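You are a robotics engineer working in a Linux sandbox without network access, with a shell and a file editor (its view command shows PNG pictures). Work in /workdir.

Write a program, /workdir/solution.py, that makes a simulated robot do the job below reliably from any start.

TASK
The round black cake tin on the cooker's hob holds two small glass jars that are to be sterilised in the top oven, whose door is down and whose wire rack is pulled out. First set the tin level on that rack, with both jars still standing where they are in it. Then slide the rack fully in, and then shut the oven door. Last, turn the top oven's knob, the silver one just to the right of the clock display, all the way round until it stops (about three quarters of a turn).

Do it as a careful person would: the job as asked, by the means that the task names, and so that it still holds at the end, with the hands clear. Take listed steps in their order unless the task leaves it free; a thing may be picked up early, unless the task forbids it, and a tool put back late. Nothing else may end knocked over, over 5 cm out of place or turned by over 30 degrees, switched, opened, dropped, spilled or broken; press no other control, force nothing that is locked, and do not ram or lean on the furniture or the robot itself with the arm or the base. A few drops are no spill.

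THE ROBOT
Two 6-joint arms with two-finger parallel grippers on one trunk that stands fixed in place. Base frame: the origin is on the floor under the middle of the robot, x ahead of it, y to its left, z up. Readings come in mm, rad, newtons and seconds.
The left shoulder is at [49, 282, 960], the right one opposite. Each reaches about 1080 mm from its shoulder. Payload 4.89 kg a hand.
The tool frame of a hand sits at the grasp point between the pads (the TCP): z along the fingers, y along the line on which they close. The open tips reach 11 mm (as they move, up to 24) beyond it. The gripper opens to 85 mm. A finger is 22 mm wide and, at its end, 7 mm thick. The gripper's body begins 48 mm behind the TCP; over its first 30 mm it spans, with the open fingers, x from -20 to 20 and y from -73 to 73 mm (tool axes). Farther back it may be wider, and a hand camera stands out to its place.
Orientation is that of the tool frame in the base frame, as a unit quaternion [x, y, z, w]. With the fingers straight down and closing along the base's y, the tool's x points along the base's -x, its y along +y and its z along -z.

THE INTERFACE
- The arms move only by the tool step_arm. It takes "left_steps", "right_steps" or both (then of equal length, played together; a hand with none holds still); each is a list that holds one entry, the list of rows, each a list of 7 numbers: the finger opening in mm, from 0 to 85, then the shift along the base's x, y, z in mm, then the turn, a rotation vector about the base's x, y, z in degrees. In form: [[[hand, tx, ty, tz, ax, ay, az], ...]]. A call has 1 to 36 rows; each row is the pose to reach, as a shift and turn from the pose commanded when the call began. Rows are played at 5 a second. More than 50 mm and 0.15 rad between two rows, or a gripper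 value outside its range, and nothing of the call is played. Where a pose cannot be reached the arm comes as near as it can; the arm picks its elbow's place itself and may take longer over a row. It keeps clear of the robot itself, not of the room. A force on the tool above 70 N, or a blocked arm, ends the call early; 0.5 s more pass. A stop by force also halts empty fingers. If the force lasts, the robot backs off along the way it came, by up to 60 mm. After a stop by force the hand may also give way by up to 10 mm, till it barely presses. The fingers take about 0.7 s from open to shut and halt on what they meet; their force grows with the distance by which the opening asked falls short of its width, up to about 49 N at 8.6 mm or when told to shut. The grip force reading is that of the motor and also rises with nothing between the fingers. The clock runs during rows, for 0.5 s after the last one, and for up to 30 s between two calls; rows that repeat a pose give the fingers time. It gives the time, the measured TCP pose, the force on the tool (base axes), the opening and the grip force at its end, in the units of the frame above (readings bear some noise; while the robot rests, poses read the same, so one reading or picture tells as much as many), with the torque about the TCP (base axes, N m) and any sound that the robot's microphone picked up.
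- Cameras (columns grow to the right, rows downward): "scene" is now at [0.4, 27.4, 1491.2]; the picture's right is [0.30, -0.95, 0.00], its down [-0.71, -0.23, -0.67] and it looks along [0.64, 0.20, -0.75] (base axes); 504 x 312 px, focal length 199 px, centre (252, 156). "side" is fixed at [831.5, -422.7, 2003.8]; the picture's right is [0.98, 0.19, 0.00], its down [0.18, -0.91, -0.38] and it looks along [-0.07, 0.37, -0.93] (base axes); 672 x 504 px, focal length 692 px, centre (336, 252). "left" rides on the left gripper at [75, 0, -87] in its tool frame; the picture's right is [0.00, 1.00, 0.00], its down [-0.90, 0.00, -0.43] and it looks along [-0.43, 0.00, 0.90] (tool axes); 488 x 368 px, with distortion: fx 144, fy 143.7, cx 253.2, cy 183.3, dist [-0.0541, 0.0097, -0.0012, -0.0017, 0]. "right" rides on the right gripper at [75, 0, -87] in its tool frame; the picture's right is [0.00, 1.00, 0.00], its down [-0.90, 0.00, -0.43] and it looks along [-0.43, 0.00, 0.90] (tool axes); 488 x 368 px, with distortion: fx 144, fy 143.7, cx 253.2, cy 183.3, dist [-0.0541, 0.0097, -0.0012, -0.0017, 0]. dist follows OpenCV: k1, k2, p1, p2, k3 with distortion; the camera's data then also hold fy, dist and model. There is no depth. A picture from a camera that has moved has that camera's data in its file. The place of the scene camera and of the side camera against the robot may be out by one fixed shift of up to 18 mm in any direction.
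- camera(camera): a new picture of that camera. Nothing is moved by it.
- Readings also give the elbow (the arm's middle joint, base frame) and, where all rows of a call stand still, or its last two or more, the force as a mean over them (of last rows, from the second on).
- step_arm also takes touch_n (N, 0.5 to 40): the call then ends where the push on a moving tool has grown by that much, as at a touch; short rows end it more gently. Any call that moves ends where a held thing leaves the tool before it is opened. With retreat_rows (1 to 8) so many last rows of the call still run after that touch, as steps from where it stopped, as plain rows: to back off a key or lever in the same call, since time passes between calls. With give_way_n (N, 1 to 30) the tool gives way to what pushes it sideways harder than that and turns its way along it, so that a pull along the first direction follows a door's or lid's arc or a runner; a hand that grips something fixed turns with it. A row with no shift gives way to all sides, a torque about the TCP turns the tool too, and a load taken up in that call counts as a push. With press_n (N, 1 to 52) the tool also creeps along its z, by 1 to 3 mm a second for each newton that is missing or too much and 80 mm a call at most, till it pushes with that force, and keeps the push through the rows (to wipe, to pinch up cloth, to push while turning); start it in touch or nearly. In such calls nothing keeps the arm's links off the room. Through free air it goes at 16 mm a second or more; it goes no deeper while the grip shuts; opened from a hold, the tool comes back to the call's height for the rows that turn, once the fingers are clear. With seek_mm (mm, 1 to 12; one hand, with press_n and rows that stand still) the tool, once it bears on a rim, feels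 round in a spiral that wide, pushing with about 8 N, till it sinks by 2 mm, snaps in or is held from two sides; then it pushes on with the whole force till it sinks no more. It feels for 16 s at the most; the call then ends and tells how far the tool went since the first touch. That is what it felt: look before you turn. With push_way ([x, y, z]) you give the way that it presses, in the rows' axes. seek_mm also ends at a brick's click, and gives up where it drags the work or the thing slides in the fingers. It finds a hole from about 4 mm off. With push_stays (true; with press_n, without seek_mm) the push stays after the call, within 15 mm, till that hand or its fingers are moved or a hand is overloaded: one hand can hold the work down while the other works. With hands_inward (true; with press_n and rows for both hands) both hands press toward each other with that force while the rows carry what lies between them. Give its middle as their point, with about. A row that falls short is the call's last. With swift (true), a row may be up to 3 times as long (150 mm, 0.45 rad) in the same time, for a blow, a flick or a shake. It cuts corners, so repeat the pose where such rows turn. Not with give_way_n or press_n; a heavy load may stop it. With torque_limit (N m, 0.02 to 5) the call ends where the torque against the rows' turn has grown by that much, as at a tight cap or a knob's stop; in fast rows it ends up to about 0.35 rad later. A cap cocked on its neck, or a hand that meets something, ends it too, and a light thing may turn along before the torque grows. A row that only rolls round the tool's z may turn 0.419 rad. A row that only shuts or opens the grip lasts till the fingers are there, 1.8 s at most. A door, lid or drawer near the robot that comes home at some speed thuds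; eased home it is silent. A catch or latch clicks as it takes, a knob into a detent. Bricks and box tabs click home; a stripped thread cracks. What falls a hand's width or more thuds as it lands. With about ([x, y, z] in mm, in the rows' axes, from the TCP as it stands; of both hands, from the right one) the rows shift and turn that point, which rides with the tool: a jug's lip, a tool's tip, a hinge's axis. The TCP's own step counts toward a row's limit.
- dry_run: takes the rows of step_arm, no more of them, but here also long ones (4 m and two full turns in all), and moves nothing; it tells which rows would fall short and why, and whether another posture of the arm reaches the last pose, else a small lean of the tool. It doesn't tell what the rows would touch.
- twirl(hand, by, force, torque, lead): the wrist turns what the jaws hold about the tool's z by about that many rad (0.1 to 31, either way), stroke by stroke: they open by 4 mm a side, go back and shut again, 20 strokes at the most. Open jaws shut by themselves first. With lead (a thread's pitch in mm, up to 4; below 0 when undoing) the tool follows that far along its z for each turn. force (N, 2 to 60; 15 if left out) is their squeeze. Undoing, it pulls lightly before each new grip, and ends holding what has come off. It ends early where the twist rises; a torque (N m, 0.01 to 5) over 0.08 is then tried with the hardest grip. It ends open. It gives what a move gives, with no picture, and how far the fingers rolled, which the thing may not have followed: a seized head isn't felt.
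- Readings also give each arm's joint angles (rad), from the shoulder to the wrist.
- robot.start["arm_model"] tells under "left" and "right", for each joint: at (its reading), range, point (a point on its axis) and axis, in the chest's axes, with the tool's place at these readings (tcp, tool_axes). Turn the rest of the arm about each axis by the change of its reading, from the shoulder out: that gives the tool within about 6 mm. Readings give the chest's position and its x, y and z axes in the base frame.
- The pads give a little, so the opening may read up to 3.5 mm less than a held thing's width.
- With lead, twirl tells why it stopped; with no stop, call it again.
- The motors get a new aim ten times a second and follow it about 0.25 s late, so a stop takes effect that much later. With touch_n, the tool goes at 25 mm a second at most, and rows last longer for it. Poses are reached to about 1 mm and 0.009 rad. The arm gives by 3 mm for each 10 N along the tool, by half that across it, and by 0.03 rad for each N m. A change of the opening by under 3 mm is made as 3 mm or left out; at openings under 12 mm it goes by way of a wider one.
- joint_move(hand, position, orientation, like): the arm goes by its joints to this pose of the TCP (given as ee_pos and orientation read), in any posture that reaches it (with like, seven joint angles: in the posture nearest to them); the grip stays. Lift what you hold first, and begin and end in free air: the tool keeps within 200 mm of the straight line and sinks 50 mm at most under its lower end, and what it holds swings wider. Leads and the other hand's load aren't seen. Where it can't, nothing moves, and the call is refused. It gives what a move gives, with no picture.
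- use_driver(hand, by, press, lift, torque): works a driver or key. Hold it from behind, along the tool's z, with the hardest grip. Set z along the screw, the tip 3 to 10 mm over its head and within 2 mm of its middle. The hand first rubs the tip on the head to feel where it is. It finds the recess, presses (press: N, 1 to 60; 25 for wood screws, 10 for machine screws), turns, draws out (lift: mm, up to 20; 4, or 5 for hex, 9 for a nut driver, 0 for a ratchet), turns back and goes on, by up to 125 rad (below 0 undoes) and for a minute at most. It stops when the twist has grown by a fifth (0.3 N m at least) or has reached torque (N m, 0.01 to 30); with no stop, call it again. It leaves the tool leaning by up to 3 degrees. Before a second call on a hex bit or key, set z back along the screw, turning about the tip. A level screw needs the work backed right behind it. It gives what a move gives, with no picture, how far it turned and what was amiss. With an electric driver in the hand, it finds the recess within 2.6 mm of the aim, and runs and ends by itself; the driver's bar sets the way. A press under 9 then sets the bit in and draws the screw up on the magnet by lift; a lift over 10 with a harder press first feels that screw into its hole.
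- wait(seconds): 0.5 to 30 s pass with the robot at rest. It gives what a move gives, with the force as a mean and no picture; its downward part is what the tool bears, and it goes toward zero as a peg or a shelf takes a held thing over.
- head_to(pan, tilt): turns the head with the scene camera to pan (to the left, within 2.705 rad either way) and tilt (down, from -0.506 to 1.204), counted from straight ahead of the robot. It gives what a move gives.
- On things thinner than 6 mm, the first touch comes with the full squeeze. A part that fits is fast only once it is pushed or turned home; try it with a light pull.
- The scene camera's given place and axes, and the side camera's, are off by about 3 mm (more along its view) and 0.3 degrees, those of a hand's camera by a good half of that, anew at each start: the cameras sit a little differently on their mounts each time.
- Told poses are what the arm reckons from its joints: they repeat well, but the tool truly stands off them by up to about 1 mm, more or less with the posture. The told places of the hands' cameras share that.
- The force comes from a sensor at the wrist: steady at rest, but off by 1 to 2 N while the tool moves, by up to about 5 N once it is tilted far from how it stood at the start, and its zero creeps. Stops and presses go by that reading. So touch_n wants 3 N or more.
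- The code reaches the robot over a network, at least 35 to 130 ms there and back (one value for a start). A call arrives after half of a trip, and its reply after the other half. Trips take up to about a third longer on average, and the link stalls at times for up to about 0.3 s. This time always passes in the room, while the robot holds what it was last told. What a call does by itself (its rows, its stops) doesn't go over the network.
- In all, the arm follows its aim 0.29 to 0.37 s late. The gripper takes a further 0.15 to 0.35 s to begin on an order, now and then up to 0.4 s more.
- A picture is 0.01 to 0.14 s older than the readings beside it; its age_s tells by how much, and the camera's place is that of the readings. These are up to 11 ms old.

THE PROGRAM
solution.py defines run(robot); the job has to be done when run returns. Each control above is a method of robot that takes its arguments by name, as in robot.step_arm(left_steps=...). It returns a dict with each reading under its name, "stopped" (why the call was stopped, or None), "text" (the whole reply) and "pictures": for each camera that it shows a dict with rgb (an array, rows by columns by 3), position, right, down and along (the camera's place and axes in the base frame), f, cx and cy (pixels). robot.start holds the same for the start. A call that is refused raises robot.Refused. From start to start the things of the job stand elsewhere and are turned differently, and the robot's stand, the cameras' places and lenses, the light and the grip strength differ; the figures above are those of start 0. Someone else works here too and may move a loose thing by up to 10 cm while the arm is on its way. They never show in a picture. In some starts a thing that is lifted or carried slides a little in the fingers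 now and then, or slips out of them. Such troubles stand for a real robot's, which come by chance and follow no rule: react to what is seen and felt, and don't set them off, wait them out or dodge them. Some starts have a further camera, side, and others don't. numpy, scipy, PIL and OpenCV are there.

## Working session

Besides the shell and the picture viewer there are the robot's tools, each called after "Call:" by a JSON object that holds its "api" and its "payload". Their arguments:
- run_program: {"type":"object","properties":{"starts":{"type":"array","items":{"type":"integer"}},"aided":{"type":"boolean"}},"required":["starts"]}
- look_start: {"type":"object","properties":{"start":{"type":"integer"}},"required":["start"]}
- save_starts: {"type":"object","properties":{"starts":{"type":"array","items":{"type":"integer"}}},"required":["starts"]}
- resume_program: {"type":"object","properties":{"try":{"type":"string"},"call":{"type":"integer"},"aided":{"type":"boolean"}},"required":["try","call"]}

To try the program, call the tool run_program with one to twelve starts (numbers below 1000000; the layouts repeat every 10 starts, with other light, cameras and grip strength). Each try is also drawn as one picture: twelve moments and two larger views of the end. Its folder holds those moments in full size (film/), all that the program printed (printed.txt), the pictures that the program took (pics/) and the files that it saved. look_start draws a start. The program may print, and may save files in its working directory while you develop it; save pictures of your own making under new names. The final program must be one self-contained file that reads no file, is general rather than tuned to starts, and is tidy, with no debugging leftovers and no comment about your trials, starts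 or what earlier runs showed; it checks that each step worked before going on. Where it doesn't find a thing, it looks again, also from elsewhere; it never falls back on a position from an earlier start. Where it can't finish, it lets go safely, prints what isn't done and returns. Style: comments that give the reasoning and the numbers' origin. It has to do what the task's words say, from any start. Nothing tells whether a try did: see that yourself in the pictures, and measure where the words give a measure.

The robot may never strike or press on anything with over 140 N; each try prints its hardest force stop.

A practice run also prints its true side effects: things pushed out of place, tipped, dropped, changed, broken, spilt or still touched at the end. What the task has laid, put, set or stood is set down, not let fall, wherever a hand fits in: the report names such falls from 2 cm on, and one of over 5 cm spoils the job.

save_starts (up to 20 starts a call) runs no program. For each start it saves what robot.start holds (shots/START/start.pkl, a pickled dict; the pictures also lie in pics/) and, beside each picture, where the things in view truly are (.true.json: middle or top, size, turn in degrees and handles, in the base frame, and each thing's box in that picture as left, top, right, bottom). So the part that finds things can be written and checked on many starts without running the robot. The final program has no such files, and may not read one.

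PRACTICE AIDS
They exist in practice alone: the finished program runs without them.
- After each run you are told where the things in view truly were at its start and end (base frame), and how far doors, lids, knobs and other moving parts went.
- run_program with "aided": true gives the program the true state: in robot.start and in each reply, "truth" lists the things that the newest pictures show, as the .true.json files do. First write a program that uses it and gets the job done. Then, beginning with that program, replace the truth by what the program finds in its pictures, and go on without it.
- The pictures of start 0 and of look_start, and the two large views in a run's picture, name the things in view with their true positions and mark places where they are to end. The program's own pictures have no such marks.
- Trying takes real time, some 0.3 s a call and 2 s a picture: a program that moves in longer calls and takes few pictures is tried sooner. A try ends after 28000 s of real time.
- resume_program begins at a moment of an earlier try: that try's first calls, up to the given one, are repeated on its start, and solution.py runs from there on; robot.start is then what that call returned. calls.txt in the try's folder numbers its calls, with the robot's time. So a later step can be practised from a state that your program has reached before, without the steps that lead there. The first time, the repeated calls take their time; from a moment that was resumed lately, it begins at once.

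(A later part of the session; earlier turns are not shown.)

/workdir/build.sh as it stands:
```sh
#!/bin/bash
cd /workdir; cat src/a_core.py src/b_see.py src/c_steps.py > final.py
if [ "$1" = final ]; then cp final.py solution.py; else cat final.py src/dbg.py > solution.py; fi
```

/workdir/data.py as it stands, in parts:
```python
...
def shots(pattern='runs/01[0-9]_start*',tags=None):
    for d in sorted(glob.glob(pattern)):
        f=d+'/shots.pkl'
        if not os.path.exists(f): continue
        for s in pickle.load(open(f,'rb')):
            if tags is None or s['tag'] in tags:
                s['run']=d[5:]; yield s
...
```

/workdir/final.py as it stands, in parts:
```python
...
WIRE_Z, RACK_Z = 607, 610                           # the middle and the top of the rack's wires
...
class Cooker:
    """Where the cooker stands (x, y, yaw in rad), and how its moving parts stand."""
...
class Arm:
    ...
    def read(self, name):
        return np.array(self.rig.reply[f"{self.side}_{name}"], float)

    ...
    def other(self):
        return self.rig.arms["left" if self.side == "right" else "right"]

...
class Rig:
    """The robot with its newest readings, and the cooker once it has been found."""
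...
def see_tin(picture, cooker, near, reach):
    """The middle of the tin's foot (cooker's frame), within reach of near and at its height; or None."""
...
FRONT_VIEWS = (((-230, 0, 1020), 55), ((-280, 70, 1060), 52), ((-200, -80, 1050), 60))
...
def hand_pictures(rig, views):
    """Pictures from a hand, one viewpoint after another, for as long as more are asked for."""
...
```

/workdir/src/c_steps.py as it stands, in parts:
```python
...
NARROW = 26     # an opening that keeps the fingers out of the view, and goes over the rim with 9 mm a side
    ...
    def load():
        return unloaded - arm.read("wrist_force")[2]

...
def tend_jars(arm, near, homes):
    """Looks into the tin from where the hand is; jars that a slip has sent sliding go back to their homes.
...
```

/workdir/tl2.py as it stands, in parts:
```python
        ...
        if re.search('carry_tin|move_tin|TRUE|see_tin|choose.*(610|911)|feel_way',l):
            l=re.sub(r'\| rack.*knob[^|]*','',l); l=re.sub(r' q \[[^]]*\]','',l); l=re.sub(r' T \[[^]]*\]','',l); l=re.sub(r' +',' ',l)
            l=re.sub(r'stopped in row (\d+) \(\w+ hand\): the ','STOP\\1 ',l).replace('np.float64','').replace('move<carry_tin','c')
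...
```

Call:
{"api": "run_program", "payload": {"starts": [26], "aided": true}}

```text
start 26: the program ran to its end; ended at 182 s after 60 calls; force stops 0; side effects: none; picture: runs/019_start26/film.png
truly, at the start (base frame, mm): cake tin middle [958.0, 159.0, 948.0], turned -135.0 degrees; top oven rack top [806.0, 113.0, 610.0], turned -45.0 degrees; top oven rack middle [805.0, 112.0, 606.0], slid to 260.0 (shut 0.0, open 260.0); top oven door middle [720.0, 27.0, 553.0], turned to 88.0 degrees (shut 0.0, open 88.0); top oven knob middle [911.0, -30.0, 842.0], turned to -0.0 degrees (shut 0.0, open 280.0); front left ring knob middle [614.0, 267.0, 842.0], turned to -0.0 degrees (shut 0.0, open 200.0); front right ring knob middle [663.0, 218.0, 842.0], turned to -0.0 degrees (shut 0.0, open 200.0); rear left ring knob middle [713.0, 168.0, 842.0], turned to 0.0 degrees (shut 0.0, open 200.0); rear right ring knob middle [762.0, 119.0, 842.0], turned to -0.0 degrees (shut 0.0, open 200.0); yoghurt jar middle [936.0, 182.0, 949.0], turned -135.0 degrees; yoghurt jar middle [981.0, 136.0, 949.0], turned -135.0 degrees
truly, at the end (base frame, mm): cake tin middle [950.0, 262.0, 647.0], turned -136.0 degrees; top oven rack middle [989.0, 296.0, 606.0], slid to -0.0 (shut 0.0, open 260.0); top oven door middle [802.0, 109.0, 670.0], turned to 0.0 degrees (shut 0.0, open 88.0); top oven knob middle [911.0, -30.0, 842.0], turned to 280.0 degrees (shut 0.0, open 280.0); socket tower middle [523.0, 778.0, 1031.0], turned -75.0 degrees; front left ring knob middle [614.0, 267.0, 842.0], turned to -0.0 degrees (shut 0.0, open 200.0); telephone box middle [721.0, 764.0, 1052.0], turned -115.0 degrees; end unit drawer middle [581.0, 637.0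, 772.0], slid to 0.0 (shut 0.0, open 450.0); front right ring knob middle [663.0, 218.0, 842.0], turned to -0.0 degrees (shut 0.0, open 200.0); socket tower cord middle [776.0, 711.0, 925.0]; charging lead middle [364.0, 767.0, 834.0]
truly, parts that move: top oven rack slides from 0 (shut) to 260 (open) mm: 260 at the start, -0 to 260 on the way, -0 at the end; top oven door turns from 0 (shut) to 88 (open) degrees: 88 at the start, -0 to 88 on the way, 0 at the end; top oven knob turns from 0 (shut) to 280 (open) degrees: -0 at the start, -0 to 280 on the way, 280 at the end; front left ring knob turns from 0 (shut) to 200 (open) degrees: -0 at the start, -0 to -0 on the way, -0 at the end; front right ring knob turns from 0 (shut) to 200 (open) degrees: -0 at the start, -0 to -0 on the way, -0 at the end; rear left ring knob turns from 0 (shut) to 200 (open) degrees: 0 at the start, 0 to 0 on the way, 0 at the end; rear right ring knob turns from 0 (shut) to 200 (open) degrees: -0 at the start, -0 to -0 on the way, -0 at the end; end unit drawer slides from 0 (shut) to 450 (open) mm: 0 at the start, 0 to 0 on the way, 0 at the end
The tin is in the oven, the door is shut and the knob is at its stop.
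```

```bash
cd /workdir && sed -n 1,45p runs/018_start26/calls.txt | cut -c1-100; grep see_cooker runs/018_start26/log.txt; cat > src/t_jar.py <<'E'


def run(robot):
    rig = Rig(robot); rig.cooker = Cooker(*POSE)
    arm = rig.busy = rig.arms[SIDE]; arm.grip = NARROW
    homes = np.array([[0, 32., 0], [0, -32., 0]])
    print(tend_jars(arm, np.array(NEAR, float), homes))
E
python - <<'E'
import pickle
print([s['cooker'] for s in pickle.load(open('/workdir/runs/018_start26/shots.pkl','rb'))][:3])
E
```

```text
1 2.9 s step_arm
2 4.9 s step_arm
3 8.4 s step_arm
4 8.5 s camera
5 11.1 s step_arm
6 11.2 s camera
7 17.6 s step_arm
8 19.5 s step_arm
9 26.5 s step_arm
10 26.6 s camera
11 28.0 s step_arm
12 32.3 s step_arm
13 33.9 s step_arm
14 36.2 s step_arm
15 37.8 s step_arm
16 41.4 s step_arm
17 42.6 s step_arm
18 43.8 s step_arm
19 44.9 s step_arm
20 46.0 s step_arm
21 47.2 s step_arm
22 48.3 s step_arm
23 49.5 s step_arm
24 52.8 s step_arm
25 55.5 s step_arm
26 55.6 s camera
27 63.2 s step_arm
28 71.2 s step_arm
29 72.9 s step_arm
30 73.0 s camera
31 74.3 s step_arm
32 78.9 s step_arm
33 80.6 s step_arm
34 81.8 s step_arm
35 84.3 s step_arm
36 91.8 s step_arm
37 94.0 s step_arm
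38 98.1 s step_arm
39 101.5 s step_arm
40 109.0 s step_arm
41 112.7 s step_arm
42 113.8 s step_arm
43 115.0 s step_arm
44 118.0 s step_arm
45 120.8 s step_arm
    see_cooker (array([807.1, 103.4]), np.float64(44.94)) cpu 0.6
    see_cooker (array([802.3, 115.4]), np.float64(45.15)) cpu 0.5
[array([8.07134919e+02, 1.03381527e+02, 7.84386432e-01]), array([8.02326483e+02, 1.15398127e+02, 7.87965331e-01]), array([8.02326483e+02, 1.15398127e+02, 7.87965331e-01])]
```

```bash
cd /workdir && cat final.py src/dbg.py src/t_jar.py > solution.py && echo "POSE,SIDE,NEAR=(802.3,115.4,0.787965),'left',(80,-57,911)" >> solution.py
```

```text
(no output)
```

Call:
{"api": "resume_program", "payload": {"try": "018_start26", "call": 25, "aided": true}}

```text
start 26: the program ran to its end; ended at 106 s after 21 calls; force stops 0; side effects: none; picture: runs/020_start26/film.png
truly, at the start (base frame, mm): cake tin middle [958.0, 159.0, 948.0], turned -135.0 degrees; top oven rack top [806.0, 113.0, 610.0], turned -45.0 degrees; top oven rack middle [805.0, 112.0, 606.0], slid to 260.0 (shut 0.0, open 260.0); top oven door middle [720.0, 27.0, 553.0], turned to 88.0 degrees (shut 0.0, open 88.0); top oven knob middle [911.0, -30.0, 842.0], turned to -0.0 degrees (shut 0.0, open 280.0); front left ring knob middle [614.0, 267.0, 842.0], turned to -0.0 degrees (shut 0.0, open 200.0); front right ring knob middle [663.0, 218.0, 842.0], turned to -0.0 degrees (shut 0.0, open 200.0); rear left ring knob middle [713.0, 168.0, 842.0], turned to 0.0 degrees (shut 0.0, open 200.0); rear right ring knob middle [762.0, 119.0, 842.0], turned to -0.0 degrees (shut 0.0, open 200.0); yoghurt jar middle [936.0, 182.0, 949.0], turned -135.0 degrees; yoghurt jar middle [981.0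, 136.0, 949.0], turned -135.0 degrees
truly, at the end (base frame, mm): cake tin middle [900.0, 132.0, 948.0], turned -133.0 degrees; top oven rack top [806.0, 113.0, 610.0], turned -45.0 degrees; top oven rack middle [805.0, 112.0, 606.0], slid to 260.0 (shut 0.0, open 260.0); top oven door middle [720.0, 27.0, 553.0], turned to 88.0 degrees (shut 0.0, open 88.0); top oven knob middle [911.0, -30.0, 842.0], turned to -0.0 degrees (shut 0.0, open 280.0); yoghurt jar middle [876.0, 155.0, 949.0], turned -126.0 degrees; yoghurt jar middle [920.0, 108.0, 949.0], turned -122.0 degrees; rear right ring knob middle [762.0, 119.0, 842.0], turned to -0.0 degrees (shut 0.0, open 200.0); rear left ring knob middle [713.0, 168.0, 842.0], turned to 0.0 degrees (shut 0.0, open 200.0); front right ring knob middle [663.0, 218.0, 842.0], turned to -0.0 degrees (shut 0.0, open 200.0); front left ring knob middle [614.0, 267.0, 842.0], turned to -0.0 degrees (shut 0.0, open 200.0); main oven knob middle [960.0, -79.0, 842.0], turned to -0.0 degrees (shut 0.0, open 280.0)
truly, parts that move: top oven rack slides from 0 (shut) to 260 (open) mm: 260 at the start, 260 to 260 on the way, 260 at the end; top oven door turns from 0 (shut) to 88 (open) degrees: 88 at the start, 88 to 88 on the way, 88 at the end; top oven knob turns from 0 (shut) to 280 (open) degrees: -0 at the start, -0 to -0 on the way, -0 at the end; front left ring knob turns from 0 (shut) to 200 (open) degrees: -0 at the start, -0 to -0 on the way, -0 at the end; front right ring knob turns from 0 (shut) to 200 (open) degrees: -0 at the start, -0 to -0 on the way, -0 at the end; rear left ring knob turns from 0 (shut) to 200 (open) degrees: 0 at the start, 0 to 0 on the way, 0 at the end; rear right ring knob turns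 from 0 (shut) to 200 (open) degrees: -0 at the start, -0 to -0 on the way, -0 at the end; end unit drawer slides from 0 (shut) to 450 (open) mm: 0 at the start, 0 to 0 on the way, 0 at the end
(array([ 80.14, -57.32, 911.  ]), True)
```

```bash
cd /workdir && d=$(ls -d runs/* | tail -1); echo $d; sed -e 's/ q \[[^]]*\]//' -e 's/ T \[[^]]*\]//' -e 's/| rack.*knob[^|]*//' -e 's/  */ /g' $d/log.txt | cut -c1-170
```

```text
runs/020_start26
 TRUE tin [81, -58, 948] tilt=0 | jar [105, -63, 949] tilt=0 | jar [120, -114, 949] tilt=0
 see_tin [79.9, -57.2, 911.0] cpu 0.2
 see_jars [[28.0, -4.0, 0.0], [42.0, -56.0, 0.0]] cpu 0.1
 choose ('left', False, (75, 270, 0), 47.2) 96 cpu 0.0
set_grip<go_to_work l 2 t 57.5 p [-7.8, 10.4, 1046.8] F [-0.7, -0.6, -0.3] o 0.0 
 route left [6, 52, 32, 96, 81, -38] 15 len 1.3 gap [] cpu 0.2
travel<go_to_work l 18 t 62.0 p [107.7, -43.0, 1050.6] F [-0.4, 0.1, 0.7] o 0.0 
move<feel_way_to l 2 t 63.1 p [107.7, -43.0, 1050.7] F [-0.5, -0.1, 0.4] o 0.0 
move<feel_way_to l 14 t 66.7 p [108.0, -58.8, 993.0] F [0.1, -0.2, -0.1] o 0.0 
move<draw_jar l 15 t 70.4 p [75.1, -16.3, 992.4] F [0.3, -0.3, -0.2] o 0.0 
move<draw_jar l 3 t 71.8 p [80.1, -21.9, 992.2] F [-0.6, -0.1, -0.1] o 0.0 
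move<back_off l 8 t 74.1 p [80.2, -7.1, 1050.4] F [-0.4, -0.1, 0.0] o 0.0 
set_grip<go_to_work l 2 t 75.7 p [80.2, -7.0, 1050.3] F [-0.3, -0.7, 0.0] o 26.1 
 route left [22, 46, 44, 88, 120, -83] 14 len 1.5 gap [] cpu 0.2
travel<go_to_work l 18 t 80.2 p [-8.1, 11.0, 1047.5] F [-0.8, -0.8, 0.6] o 26.1 
 TRUE tin [81, -58, 948] tilt=0 | jar [80, -24, 949] tilt=0 | jar [120, -114, 949] tilt=0
 see_tin [79.9, -57.2, 911.0] cpu 0.2
 see_jars [[-4.0, 34.0, 0.0], [42.0, -56.0, 0.0]] cpu 0.1
 choose ('left', False, (60, 270, 0), 61.0) 96 cpu 0.1
set_grip<go_to_work l 2 t 82.1 p [-8.0, 11.0, 1047.6] F [-0.6, -0.7, 0.7] o 0.0 
 route left [4, 50, 43, 116, 71, -37] 17 len 1.6 gap [] cpu 0.1
travel<go_to_work l 21 t 87.2 p [121.9, -78.4, 1042.8] F [-0.1, 0.1, 0.6] o 0.0 
move<feel_way_to l 2 t 88.4 p [122.1, -78.3, 1044.2] F [0.0, 0.4, 0.5] o 0.0 
move<feel_way_to l 14 t 91.9 p [121.6, -108.2, 991.5] F [0.1, 0.1, 0.5] o 0.0 
move<draw_jar l 16 t 95.9 p [72.8, -80.1, 991.3] F [0.4, -0.5, 0.5] o 0.0 
move<draw_jar l 4 t 97.4 p [80.1, -84.5, 992.2] F [-0.6, -0.2, 0.7] o 0.0 
move<back_off l 7 t 99.6 p [80.3, -54.4, 1044.2] F [-0.1, 0.1, -0.2] o 0.0 
set_grip<go_to_work l 2 t 101.1 p [80.3, -54.4, 1044.2] F [-0.4, 0.1, -0.5] o 26.1 
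 route left [22, 46, 44, 88, 120, -83] 17 len 1.9 gap [] cpu 0.1
travel<go_to_work l 21 t 106.2 p [-8.1, 10.4, 1046.9] F [-0.6, -0.7, 0.4] o 26.1 
 TRUE tin [81, -58, 948] tilt=0 | jar [80, -24, 949] tilt=0 | jar [78, -89, 949] tilt=0
 see_tin [80.1, -57.3, 911.0] cpu 0.2
 see_jars [[2.0, -30.0, 0.0], [-2.0, 36.0, 0.0]] cpu 0.1
```

```bash
cd /workdir && tail -3 solution.py && cat > src/t_jar2.py <<'E'


def run(robot):
    global find_tin, see_jars
    rig = Rig(robot); rig.cooker = Cooker(802.3,115.4,0.787965)
    arm = rig.busy = rig.arms['right']; arm.grip = NARROW; arm.other.grip = NARROW
    real_find, real_jars, first = find_tin, see_jars, [True, True]
    def find_tin(rig, level):
        if first[0]:
            first[0] = False
            for picture in hand_pictures(rig, FRONT_VIEWS):
                see_tin(picture, rig.cooker, np.array([-50, 0, RACK_Z]), 200)
            return real_find(rig, RACK_Z)
        return real_find(rig, level)
    def see_jars(*a):
        if first[1]:
            first[1] = False
            return np.array([[0, 32., 0], [0, -32., 0]])
        return real_jars(*a)
    for step in (move_tin, push_rack, shut_door, turn_knob, draw_back):
        step(rig)
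E
cat final.py src/dbg.py src/t_jar2.py > solution.py
```

```text
    homes = np.array([[0, 32., 0], [0, -32., 0]])
    print(tend_jars(arm, np.array(NEAR, float), homes))
POSE,SIDE,NEAR=(802.3,115.4,0.787965),'left',(80,-57,911)
```

Call:
{"api": "resume_program", "payload": {"try": "018_start26", "call": 45, "aided": true}}

```text
start 26: the program ran to its end; ended at 421 s after 120 calls; force stops 0; side effects: none; picture: runs/021_start26/film.png
truly, at the start (base frame, mm): cake tin middle [958.0, 159.0, 948.0], turned -135.0 degrees; top oven rack top [806.0, 113.0, 610.0], turned -45.0 degrees; top oven rack middle [805.0, 112.0, 606.0], slid to 260.0 (shut 0.0, open 260.0); top oven door middle [720.0, 27.0, 553.0], turned to 88.0 degrees (shut 0.0, open 88.0); top oven knob middle [911.0, -30.0, 842.0], turned to -0.0 degrees (shut 0.0, open 280.0); front left ring knob middle [614.0, 267.0, 842.0], turned to -0.0 degrees (shut 0.0, open 200.0); front right ring knob middle [663.0, 218.0, 842.0], turned to -0.0 degrees (shut 0.0, open 200.0); rear left ring knob middle [713.0, 168.0, 842.0], turned to 0.0 degrees (shut 0.0, open 200.0); rear right ring knob middle [762.0, 119.0, 842.0], turned to -0.0 degrees (shut 0.0, open 200.0); yoghurt jar middle [936.0, 182.0, 949.0], turned -135.0 degrees; yoghurt jar middle [981.0, 136.0, 949.0], turned -135.0 degrees
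truly, at the end (base frame, mm): cake tin middle [978.0, 300.0, 647.0], turned -122.0 degrees; top oven rack middle [989.0, 296.0, 606.0], slid to -0.0 (shut 0.0, open 260.0); top oven door middle [802.0, 109.0, 670.0], turned to 0.0 degrees (shut 0.0, open 88.0); top oven knob middle [911.0, -30.0, 842.0], turned to 280.0 degrees (shut 0.0, open 280.0); socket tower middle [523.0, 778.0, 1031.0], turned -75.0 degrees; front left ring knob middle [614.0, 267.0, 842.0], turned to -0.0 degrees (shut 0.0, open 200.0); telephone box middle [721.0, 764.0, 1052.0], turned -115.0 degrees; end unit drawer middle [581.0, 637.0, 772.0], slid to 0.0 (shut 0.0, open 450.0); front right ring knob middle [663.0, 218.0, 842.0], turned to -0.0 degrees (shut 0.0, open 200.0); socket tower cord middle [776.0, 711.0, 925.0]; charging lead middle [364.0, 767.0, 834.0]
truly, parts that move: top oven rack slides from 0 (shut) to 260 (open) mm: 260 at the start, -0 to 260 on the way, -0 at the end; top oven door turns from 0 (shut) to 88 (open) degrees: 88 at the start, -0 to 88 on the way, 0 at the end; top oven knob turns from 0 (shut) to 280 (open) degrees: -0 at the start, -0 to 280 on the way, 280 at the end; front left ring knob turns from 0 (shut) to 200 (open) degrees: -0 at the start, -0 to -0 on the way, -0 at the end; front right ring knob turns from 0 (shut) to 200 (open) degrees: -0 at the start, -0 to -0 on the way, -0 at the end; rear left ring knob turns from 0 (shut) to 200 (open) degrees: 0 at the start, 0 to 0 on the way, 0 at the end; rear right ring knob turns from 0 (shut) to 200 (open) degrees: -0 at the start, -0 to -0 on the way, -0 at the end; main oven knob turns from 0 (shut) to 280 (open) degrees: -0 at the start, -0 to -0 on the way, -0 at the end
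```

```bash
cd /workdir && ./build.sh final; d=$(ls -d runs/* | tail -1); echo $d; awk '/see_handle/{exit} 1' $d/log.txt | grep 'TRUE\|see_\|choose\|stopped\|None' | sed -e 's/ q \[[^]]*\]//' -e 's/ T \[[^]]*\]//' -e 's/| rack.*knob[^|]*//' -e 's/  */ /g' | cut -c1-150
```

```text
runs/021_start26
 choose ('right', False, (array([-230, 0, 1020]), 55, 0), 104.0) 27 cpu 0.0
 TRUE tin [-3, 3, 647] tilt=0 
 see_tin [2.0, 6.9, 610.0] cpu 0.3
 choose ('right', False, (array([-280, 70, 1060]), 52, 0), 99.9) 27 cpu 0.0
 TRUE tin [-3, 3, 647] tilt=0 
 see_tin [2.7, 7.3, 610.0] cpu 0.3
 choose ('right', False, (array([-200, -80, 1050]), 60, 0), 104.0) 27 cpu 0.0
 TRUE tin [-3, 3, 647] tilt=0 
 see_tin [0.3, 7.3, 610.0] cpu 0.3
 choose ('right', False, (array([-230, 0, 1020]), 55, 0), 104.0) 27 cpu 0.0
 TRUE tin [-3, 3, 647] tilt=0 
 see_tin [1.9, 6.8, 610.0] cpu 0.3
 choose ('right', False, ((165, -1, (30, 27, 2)), (0, 0, 610, 0)), 32.3) 756 cpu 0.1
 TRUE tin [-3, 3, 647] tilt=0 | jar [21, -2, 648] tilt=0 | jar [39, -52, 648] tilt=0
 see_tin [-1.6, 4.4, 610.0] cpu 0.2
move<carry_tin r 17 t 155.6 p [-96.5, 25.8, 660.2] F [1.5, -0.9, -6.0] o 7.4 ['stopped in row 14 (right hand): the force on the tool changed by as mu'
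 TRUE tin [-3, -4, 647] tilt=0 | jar [21, -10, 648] tilt=0 | jar [35, -62, 648] tilt=0
 see_tin [-1.0, -2.9, 610.0] cpu 0.2
 see_jars [[22.0, -6.0, 0.0], [30.0, -60.0, 0.0]] cpu 0.1
 choose None 96 cpu 0.2
 choose ('right', False, ((195, 1, (30, 27, 2)), (-101.5, 0, 610, 0)), 34.2) 306 cpu 0.1
 TRUE tin [-3, -4, 647] tilt=0 | jar [21, -10, 648] tilt=0 | jar [35, -62, 648] tilt=0
 see_tin [-2.7, -3.1, 610.0] cpu 0.2
move<carry_tin r 17 t 197.9 p [-198.1, -25.8, 659.4] F [0.4, -1.0, -3.5] o 5.9 ['stopped in row 14 (right hand): the force on the tool changed by as m
 TRUE tin [-105, 4, 647] tilt=0 | jar [-82, -2, 648] tilt=0 | jar [-64, -52, 648] tilt=0
 see_tin [-104.3, 5.5, 610.0] cpu 0.2
 see_jars [[22.0, -6.0, 0.0], [40.0, -58.0, 0.0]] cpu 0.1
 choose ('right', False, (75, 0, 0), 45.8) 96 cpu 0.1
 TRUE tin [-105, 4, 647] tilt=0 | jar [-105, 40, 648] tilt=0 | jar [-64, -52, 648] tilt=0
 see_tin [-103.7, 5.2, 610.0] cpu 0.2
 see_jars [[-2.0, 36.0, 0.0], [38.0, -58.0, 0.0]] cpu 0.1
 choose ('right', False, (75, 0, 0), 29.3) 96 cpu 0.2
 TRUE tin [-105, 4, 647] tilt=0 | jar [-105, 40, 648] tilt=0 | jar [-102, -24, 648] tilt=0
 see_tin [-104.9, 5.8, 610.0] cpu 0.2
 see_jars [[0.0, 32.0, 0.0], [2.0, -28.0, 0.0]] cpu 0.1
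 choose ('right', False, ((195, 1, (30, 27, 2)), (0, 0, 610, 0)), 33.6) 1377 cpu 0.1
 TRUE tin [-105, 4, 647] tilt=0 | jar [-105, 40, 648] tilt=0 | jar [-102, -24, 648] tilt=0
 see_tin [-105.1, 6.0, 610.0] cpu 0.2
move<carry_tin r 3 t 277.2 p [-201.8, -20.2, 675.8] F [-1.3, -0.6, 0.2] o 7.4 ['stopped in row 2 (right hand): the force on the tool changed by as muc
move<carry_tin r 12 t 279.0 p [-201.5, -20.1, 667.9] F [-0.1, -1.3, 1.5] o 7.4 ['stopped in row 6 (right hand): the force on the tool changed by as mu
 TRUE tin [-106, 7, 647] tilt=0 | jar [-103, 40, 648] tilt=0 | jar [-102, -22, 648] tilt=0
 see_tin [-106.0, 7.6, 610.0] cpu 0.2
 see_jars [[2.0, 34.0, 0.0], [4.0, -28.0, 0.0]] cpu 0.1
 choose ('right', False, ((195, 1, (30, 27, 2)), (0, 0, 610, 0)), 33.6) 1377 cpu 0.1
 TRUE tin [-106, 7, 647] tilt=0 | jar [-103, 40, 648] tilt=0 | jar [-102, -22, 648] tilt=0
 see_tin [-106.6, 8.0, 610.0] cpu 0.2
move<carry_tin r 17 t 305.6 p [-96.2, -25.9, 664.0] F [0.0, 0.1, -4.3] o 6.2 ['stopped in row 13 (right hand): the force on the tool changed by as mu'
 TRUE tin [-4, 6, 647] tilt=0 | jar [-1, 40, 648] tilt=0 | jar [4, -23, 648] tilt=0
 see_tin [-5.9, 7.9, 610.0] cpu 0.2
 see_jars [[10.0, -30.0, 0.0], [4.0, 34.0, 0.0]] cpu 0.1
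 choose ('right', False, (0, 50, 50, 90), 38.2) 36 cpu 0.0
 TRUE tin [-4, 6, 647] tilt=0 | jar [-1, 40, 648] tilt=0 | jar [4, -23, 648] tilt=0
```

```bash
cd /workdir && cmp final.py solution.py && wc -l solution.py && awk 'length>120{print FILENAME": "FNR": "length}' solution.py; python -m pyflakes solution.py 2>&1 | head; python - <<'E'
import ast,re
s=open('/workdir/solution.py').read(); t=ast.parse(s)
names=[n.name for n in ast.walk(t) if isinstance(n,(ast.FunctionDef,ast.ClassDef))]
for n in t.body:
    if isinstance(n,ast.Assign):
        names+=[x.id for x in ast.walk(n.targets[0]) if isinstance(x,ast.Name)]
print('unused',[n for n in names if len(re.findall(r'\b'+n+r'\b',s))<2])
print([l.strip() for l in s.split('\n') if re.search(r'open\(|truth|pickle|trial|debug|start \d|print\(',l)])
E
sed -n '/^# The tin. It is wider/,/^# The rack. The fingertips/p' solution.py
```

```text
1086 solution.py
python3.13: No module named pyflakes
unused []
['print(f"Stopped, because {trouble}. Not done: {\', \'.join(name for _, name in steps[number:])}.")', 'print("The tin is in the oven, the door is shut and the knob is at its stop.")']
# The tin. It is wider than the gripper opens, so it is pinched by its wall,
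# one finger inside and one outside, with the rolled rim caught above the pads.
# A place of the tin is (d, l, z, spin): its foot, and how far it has been turned.
# ---------------------------------------------------------------------------
WALL_RADIUS = 99.5
# (tilt along the wall, depth of the TCP under the rim, lean across the wall). A tilted hand reaches farther,
# but its body would meet the rim, so it grips less deep. The lean allows for the wall's flare and curve.
DEEP_GRIPS = ((0, 30, 2), (20, 29, 2), (30, 27, 2))
FAR_GRIPS = ((40, 22, 4), (48, 17, 6), (55, 12, 9))
# The jars stand side by side along l, so the inner finger has least room within 30 degrees of that line.
AZIMUTHS = [angle for angle in range(0, 360, 15) if abs(heading(angle)[1]) < 0.88]
LOOK_BACK = 85      # from here the fingers are clear of the rim and the camera sees most of it
HOVER = 30          # the carrying height: sagged and slid by 6 degrees, the far side hangs 21 mm lower
BRINK_D = 100       # the foremost place at which the hob bears the whole tin
EDGE_D = -75        # up to here the hob would still catch the far side of a slipping tin
OUT_D = -165        # here the tin passes the knobs with 28 mm to spare
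HANGING = 4.4       # N; tin and jars weigh 5.7 N, and about half of that while one side rests on something


def rim_pose(cooker, grasp, place):
    """The hand's pose for holding the tin at a place. side says which way round the hand is."""
    azimuth, side, (tilt, depth, lean) = grasp
    radial = heading(azimuth + place[3])
    y, z = side * radial, turn(radial, side * tilt) @ -UP       # tilted so that the camera rises
    axes = turn(np.cross(UP, radial), lean) @ np.column_stack([np.cross(y, z), y, z])
    return cooker.to_base(WALL_RADIUS * radial + (TIN_HEIGHT - depth) * UP + place[:3]), cooker.axes @ axes


def tin_stages(foot, goal):
    """The places through which the tin goes to just above the goal, each with whether it is felt on the way.

    That is so wherever it hangs close above the hob or the rack: if it slips there, it can still be saved.
    """
    d, l, z, spin = goal
    if z == HOB_Z:
        return [(goal, False)]      # drawn along the hob, not lifted
    stages = [((*foot + HOVER / 2 * UP, 0), False), ((*foot + HOVER * UP, 0), True)]
    if foot[2] == HOB_Z:
        stages += [((EDGE_D, l, HOB_Z + HOVER, spin), True), ((OUT_D, l, HOB_Z + HOVER, spin), False),
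                   ((OUT_D, l, z + 3 * HOVER, spin), False), ((OUT_D, l, z + HOVER, spin), True)]
    return stages + [((d, l, z + HOVER, spin), True)]


def plan_tin(rig, foot, shunned, jars_well):
    """(arm, flipped, (grasp, goal)) for the tin's next move.

    The goal is the rack's middle, or as near to it as the hand gets under the control panel; while the
    jars need seeing to, it is the rack's front, where the panel does not cover them. Only a deep grip
    holds the tin level, so a tin too far off for one is first drawn to the hob's front.
    """
    def path(grasp, goal):
        places = polyline([(*foot, 0), *(place for place, _ in tin_stages(foot, goal)), goal], 120)
        poses = [rim_pose(rig.cooker, grasp, place) for place in places]
        return [backed(poses[0], LOOK_BACK), *poses, backed(poses[-1], LOOK_BACK)]

    def reachable(grasp):
        poses = [rim_pose(rig.cooker, grasp, (*foot, 0))]
        return any(arm.rate(poses, flipped, working=True) > 0 for arm in rig.arms.values() for flipped in (False, True))

    def best(grips, goals):
        grasps = filter(reachable, itertools.product(AZIMUTHS, (1, -1), grips))
        return rig.choose([(cost + grasp[2][0] / 20 + 10 * shunned.count(grasp[0]), (grasp, goal))
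                           for grasp in grasps for cost, goal in goals], path, working=True)

    depths = (0, -25, -50) if jars_well else (RACK_FRONT_D + TIN_RADIUS,)
    on_rack = [((abs(d) + abs(l)) / 12 + abs(spin) / 5, (d, l, RACK_Z, spin))
               for d, l, spin in itertools.product(depths, (0, -70, 70), (0, -20, 20))]
    plan = best(DEEP_GRIPS, on_rack)
    if plan is None and foot[2] == HOB_Z:
        towards_robot = np.sign(rig.cooker.from_base(np.zeros(3))[1] - foot[1])
        nearer = [(cost, (BRINK_D, np.clip(foot[1] + towards_robot * shift, -170, 170), HOB_Z, 0))
                  for cost, shift in ((0, 100), (5, 50))]
        plan = best(DEEP_GRIPS + FAR_GRIPS, nearer)
    if plan is None:
        raise Failed("no hand reaches both the tin and the rack")
    return plan


def carry_tin(arm, grasp, foot, goal, unloaded):
    """Moves the gripped tin as far as it stays well in hand, and sets it down. Returns about where it stands.

    unloaded is the upward force that the wrist read before it gripped.
    """
    cooker, stages = arm.rig.cooker, tin_stages(foot, goal)
    offset = arm.axes.T @ (cooker.to_base(foot) - arm.position)

    def load():
        return unloaded - arm.read("wrist_force")[2]

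    def held():
        return arm.read("opening") > 3

    def where():
        return cooker.from_base(arm.position + arm.axes @ offset)

    opening = None
    for place, felt in stages:
        pose = rim_pose(cooker, grasp, place)
        if felt:
            # A slip takes the weight off the hand, and the rim then wedges the fingers apart.
            if arm.move(*pose, touch_n=3.5) or load() < HANGING or abs(arm.read("opening") - opening) > 0.6:
                break
        elif arm.move(*pose, step=25, ease=True):
            break
        opening = arm.read("opening") if opening is None else opening
    level = HOB_Z if where()[2] > HOB_Z - HOVER else RACK_Z
    if not held():
        if where()[2] > level + 2 * HOVER or (level == HOB_Z and where()[0] < 0):
            raise Failed("the tin fell out of the fingers")
        return np.append(where()[:2], level)
    if level == HOB_Z and where()[0] < BRINK_D - 40:
        # So near the edge it cannot be let go, so it first goes back the way it came.
        arm.move(*rim_pose(cooker, grasp, stages[1][0]), touch_n=20)
    arm.move(arm.position - (where()[2] - level + 10) * UP, step=2.5, touch_n=4)
    # The sagging side lands first. Small steps follow till the hand presses on the tin, which so stands flat.
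    for _ in range(12):
        if load() < -3:
            break
        arm.move(arm.position - 2.5 * UP)
    if where()[2] > level + 1.5 * HOVER or (level == HOB_Z and where()[0] < 20):
        raise Failed("the tin is stuck where it cannot be set down, so the hand keeps hold of it")
    return np.append(where()[:2], level)


def draw_jar(rig, start, end):
    """Dips the shut fingers into a jar's mouth and draws it along the tin's floor. False if no hand gets at it."""
    cooker = rig.cooker

    def path(pitch, yaw, roll):
        # The tips go 14 mm into the mouth. They have 8 mm of play there, so they go that far past the end.
        dips = [backed((cooker.to_base(place + JAR_TOP * UP), cooker.tool(pitch, yaw, roll)), 24 - 14)
                for place in (start, end + 8 * unit(end - start), end)]
        return [backed(dips[0], 60), *dips, backed(dips[-1], 60)]

    # Any flatter than 60 degrees, and the gripper's body would meet the tin's rim.
    ways = [((90 - way[0]) / 5, way) for way in itertools.product((90, 75, 60), range(0, 360, 45), range(0, 360, 90))]
    chosen = rig.choose(ways, path, working=True)
    if chosen is None:
        return False
    arm, flipped, way = chosen
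    above, dip, past, there, _ = path(*way)
    arm.go_to_work(above, flipped, 0)
    if feel_way_to(arm, dip, 60):
        if not arm.move(*past, step=4, touch_n=4):
            arm.move(*there, step=4)
        arm.back_off(60)
    return True


def tend_jars(arm, near, homes):
    """Looks into the tin from where the hand is; jars that a slip has sent sliding go back to their homes.

    Returns the tin's foot, or None if it does not show, and whether both jars stand where they should.
    """
    rig, view, flipped = arm.rig, (arm.position, arm.axes), arm.flipped
    for draws_left in range(4, -1, -1):
        picture = rig.picture(arm.side)
        foot = see_tin(picture, rig.cooker, near, 130)
        jars = None if foot is None else see_jars(picture, rig.cooker, foot)
        if jars is None:
            break
        jars = min(jars, jars[::-1], key=lambda pair: np.linalg.norm(pair - homes))
        astray = np.linalg.norm(jars - homes, axis=1) > 15      # each of two pictures may be 7 mm out
        if not astray.any():
            return foot, True
        # The jar whose home is least taken up by the other goes first.
        first = np.argmax(astray * np.linalg.norm(homes - jars[::-1], axis=1))
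        if not (draws_left and draw_jar(rig, foot + jars[first], foot + homes[first])):
            break
        arm.go_to_work(view, flipped, NARROW)
    return foot, False


def move_tin(rig):
    """Each round looks, grips, moves the tin as far as that goes well, lets go and looks again."""
    cooker, foot = rig.cooker, find_tin(rig, HOB_Z)
    shunned, homes, jars_well = [], None, True      # homes: where the jars stood in the tin at first
    for _ in range(10):
        arm, flipped, (grasp, goal) = plan_tin(rig, foot, shunned, jars_well)
        arm.go_to_work(backed(rim_pose(cooker, grasp, (*foot, 0)), LOOK_BACK), flipped, NARROW)
        picture = rig.picture(arm.side)
        seen = see_tin(picture, cooker, foot, 130)
        if seen is not None and homes is None:
            homes = see_jars(picture, cooker, seen)
        if seen is None or homes is None:
            shunned.append(grasp[0])
        elif np.linalg.norm(seen - foot) < 20:      # any farther off, and the grasp is planned anew
            foot = seen
            if feel_way_to(arm, rim_pose(cooker, grasp, (*foot, 0)), LOOK_BACK):
                unloaded, axes = arm.read("wrist_force")[2], arm.axes
                if 3 < arm.set_grip(0) < 14:        # the rim is 7 mm thick; a tilted pad spans its curve
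                    foot = carry_tin(arm, grasp, foot, goal, unloaded)
                    homes = homes @ axes @ arm.axes.T       # the tin has turned with the hand
                arm.set_grip(NARROW)
                arm.back_off(LOOK_BACK)
            else:
                shunned.append(grasp[0])
            seen, jars_well = tend_jars(arm, foot, homes)
            if not jars_well:
                shunned.append(grasp[0])            # so that the next look is from another side
        foot = find_tin(rig, foot[2]) if seen is None else seen
        # It has to stand 20 mm inside the rack's front and side bars.
        margin = min(foot[0] - RACK_FRONT_D, RACK_HALF_WIDTH - abs(foot[1])) - TIN_RADIUS
        if foot[2] == RACK_Z and margin > 20 and jars_well:
            return
    raise Failed("ten rounds did not get the tin onto the rack with both jars standing in their places")


# ---------------------------------------------------------------------------
# The rack. The fingertips pinch its wire handle from above and push it in.
```

```bash
cd /workdir && ./build.sh final && cmp solution.py final.py && wc -l solution.py && python3 -c "import ast;ast.parse(open('solution.py').read())" && ls runs | tail -20
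```

```text
1086 solution.py
016_start12
016_start2
016_start3
017_start4
017_start5
017_start6
017_start7
017_start8
017_start9
018_start11
018_start13
018_start21
018_start23
018_start24
018_start26
018_start28
018_start30
019_start26
020_start26
021_start26
```

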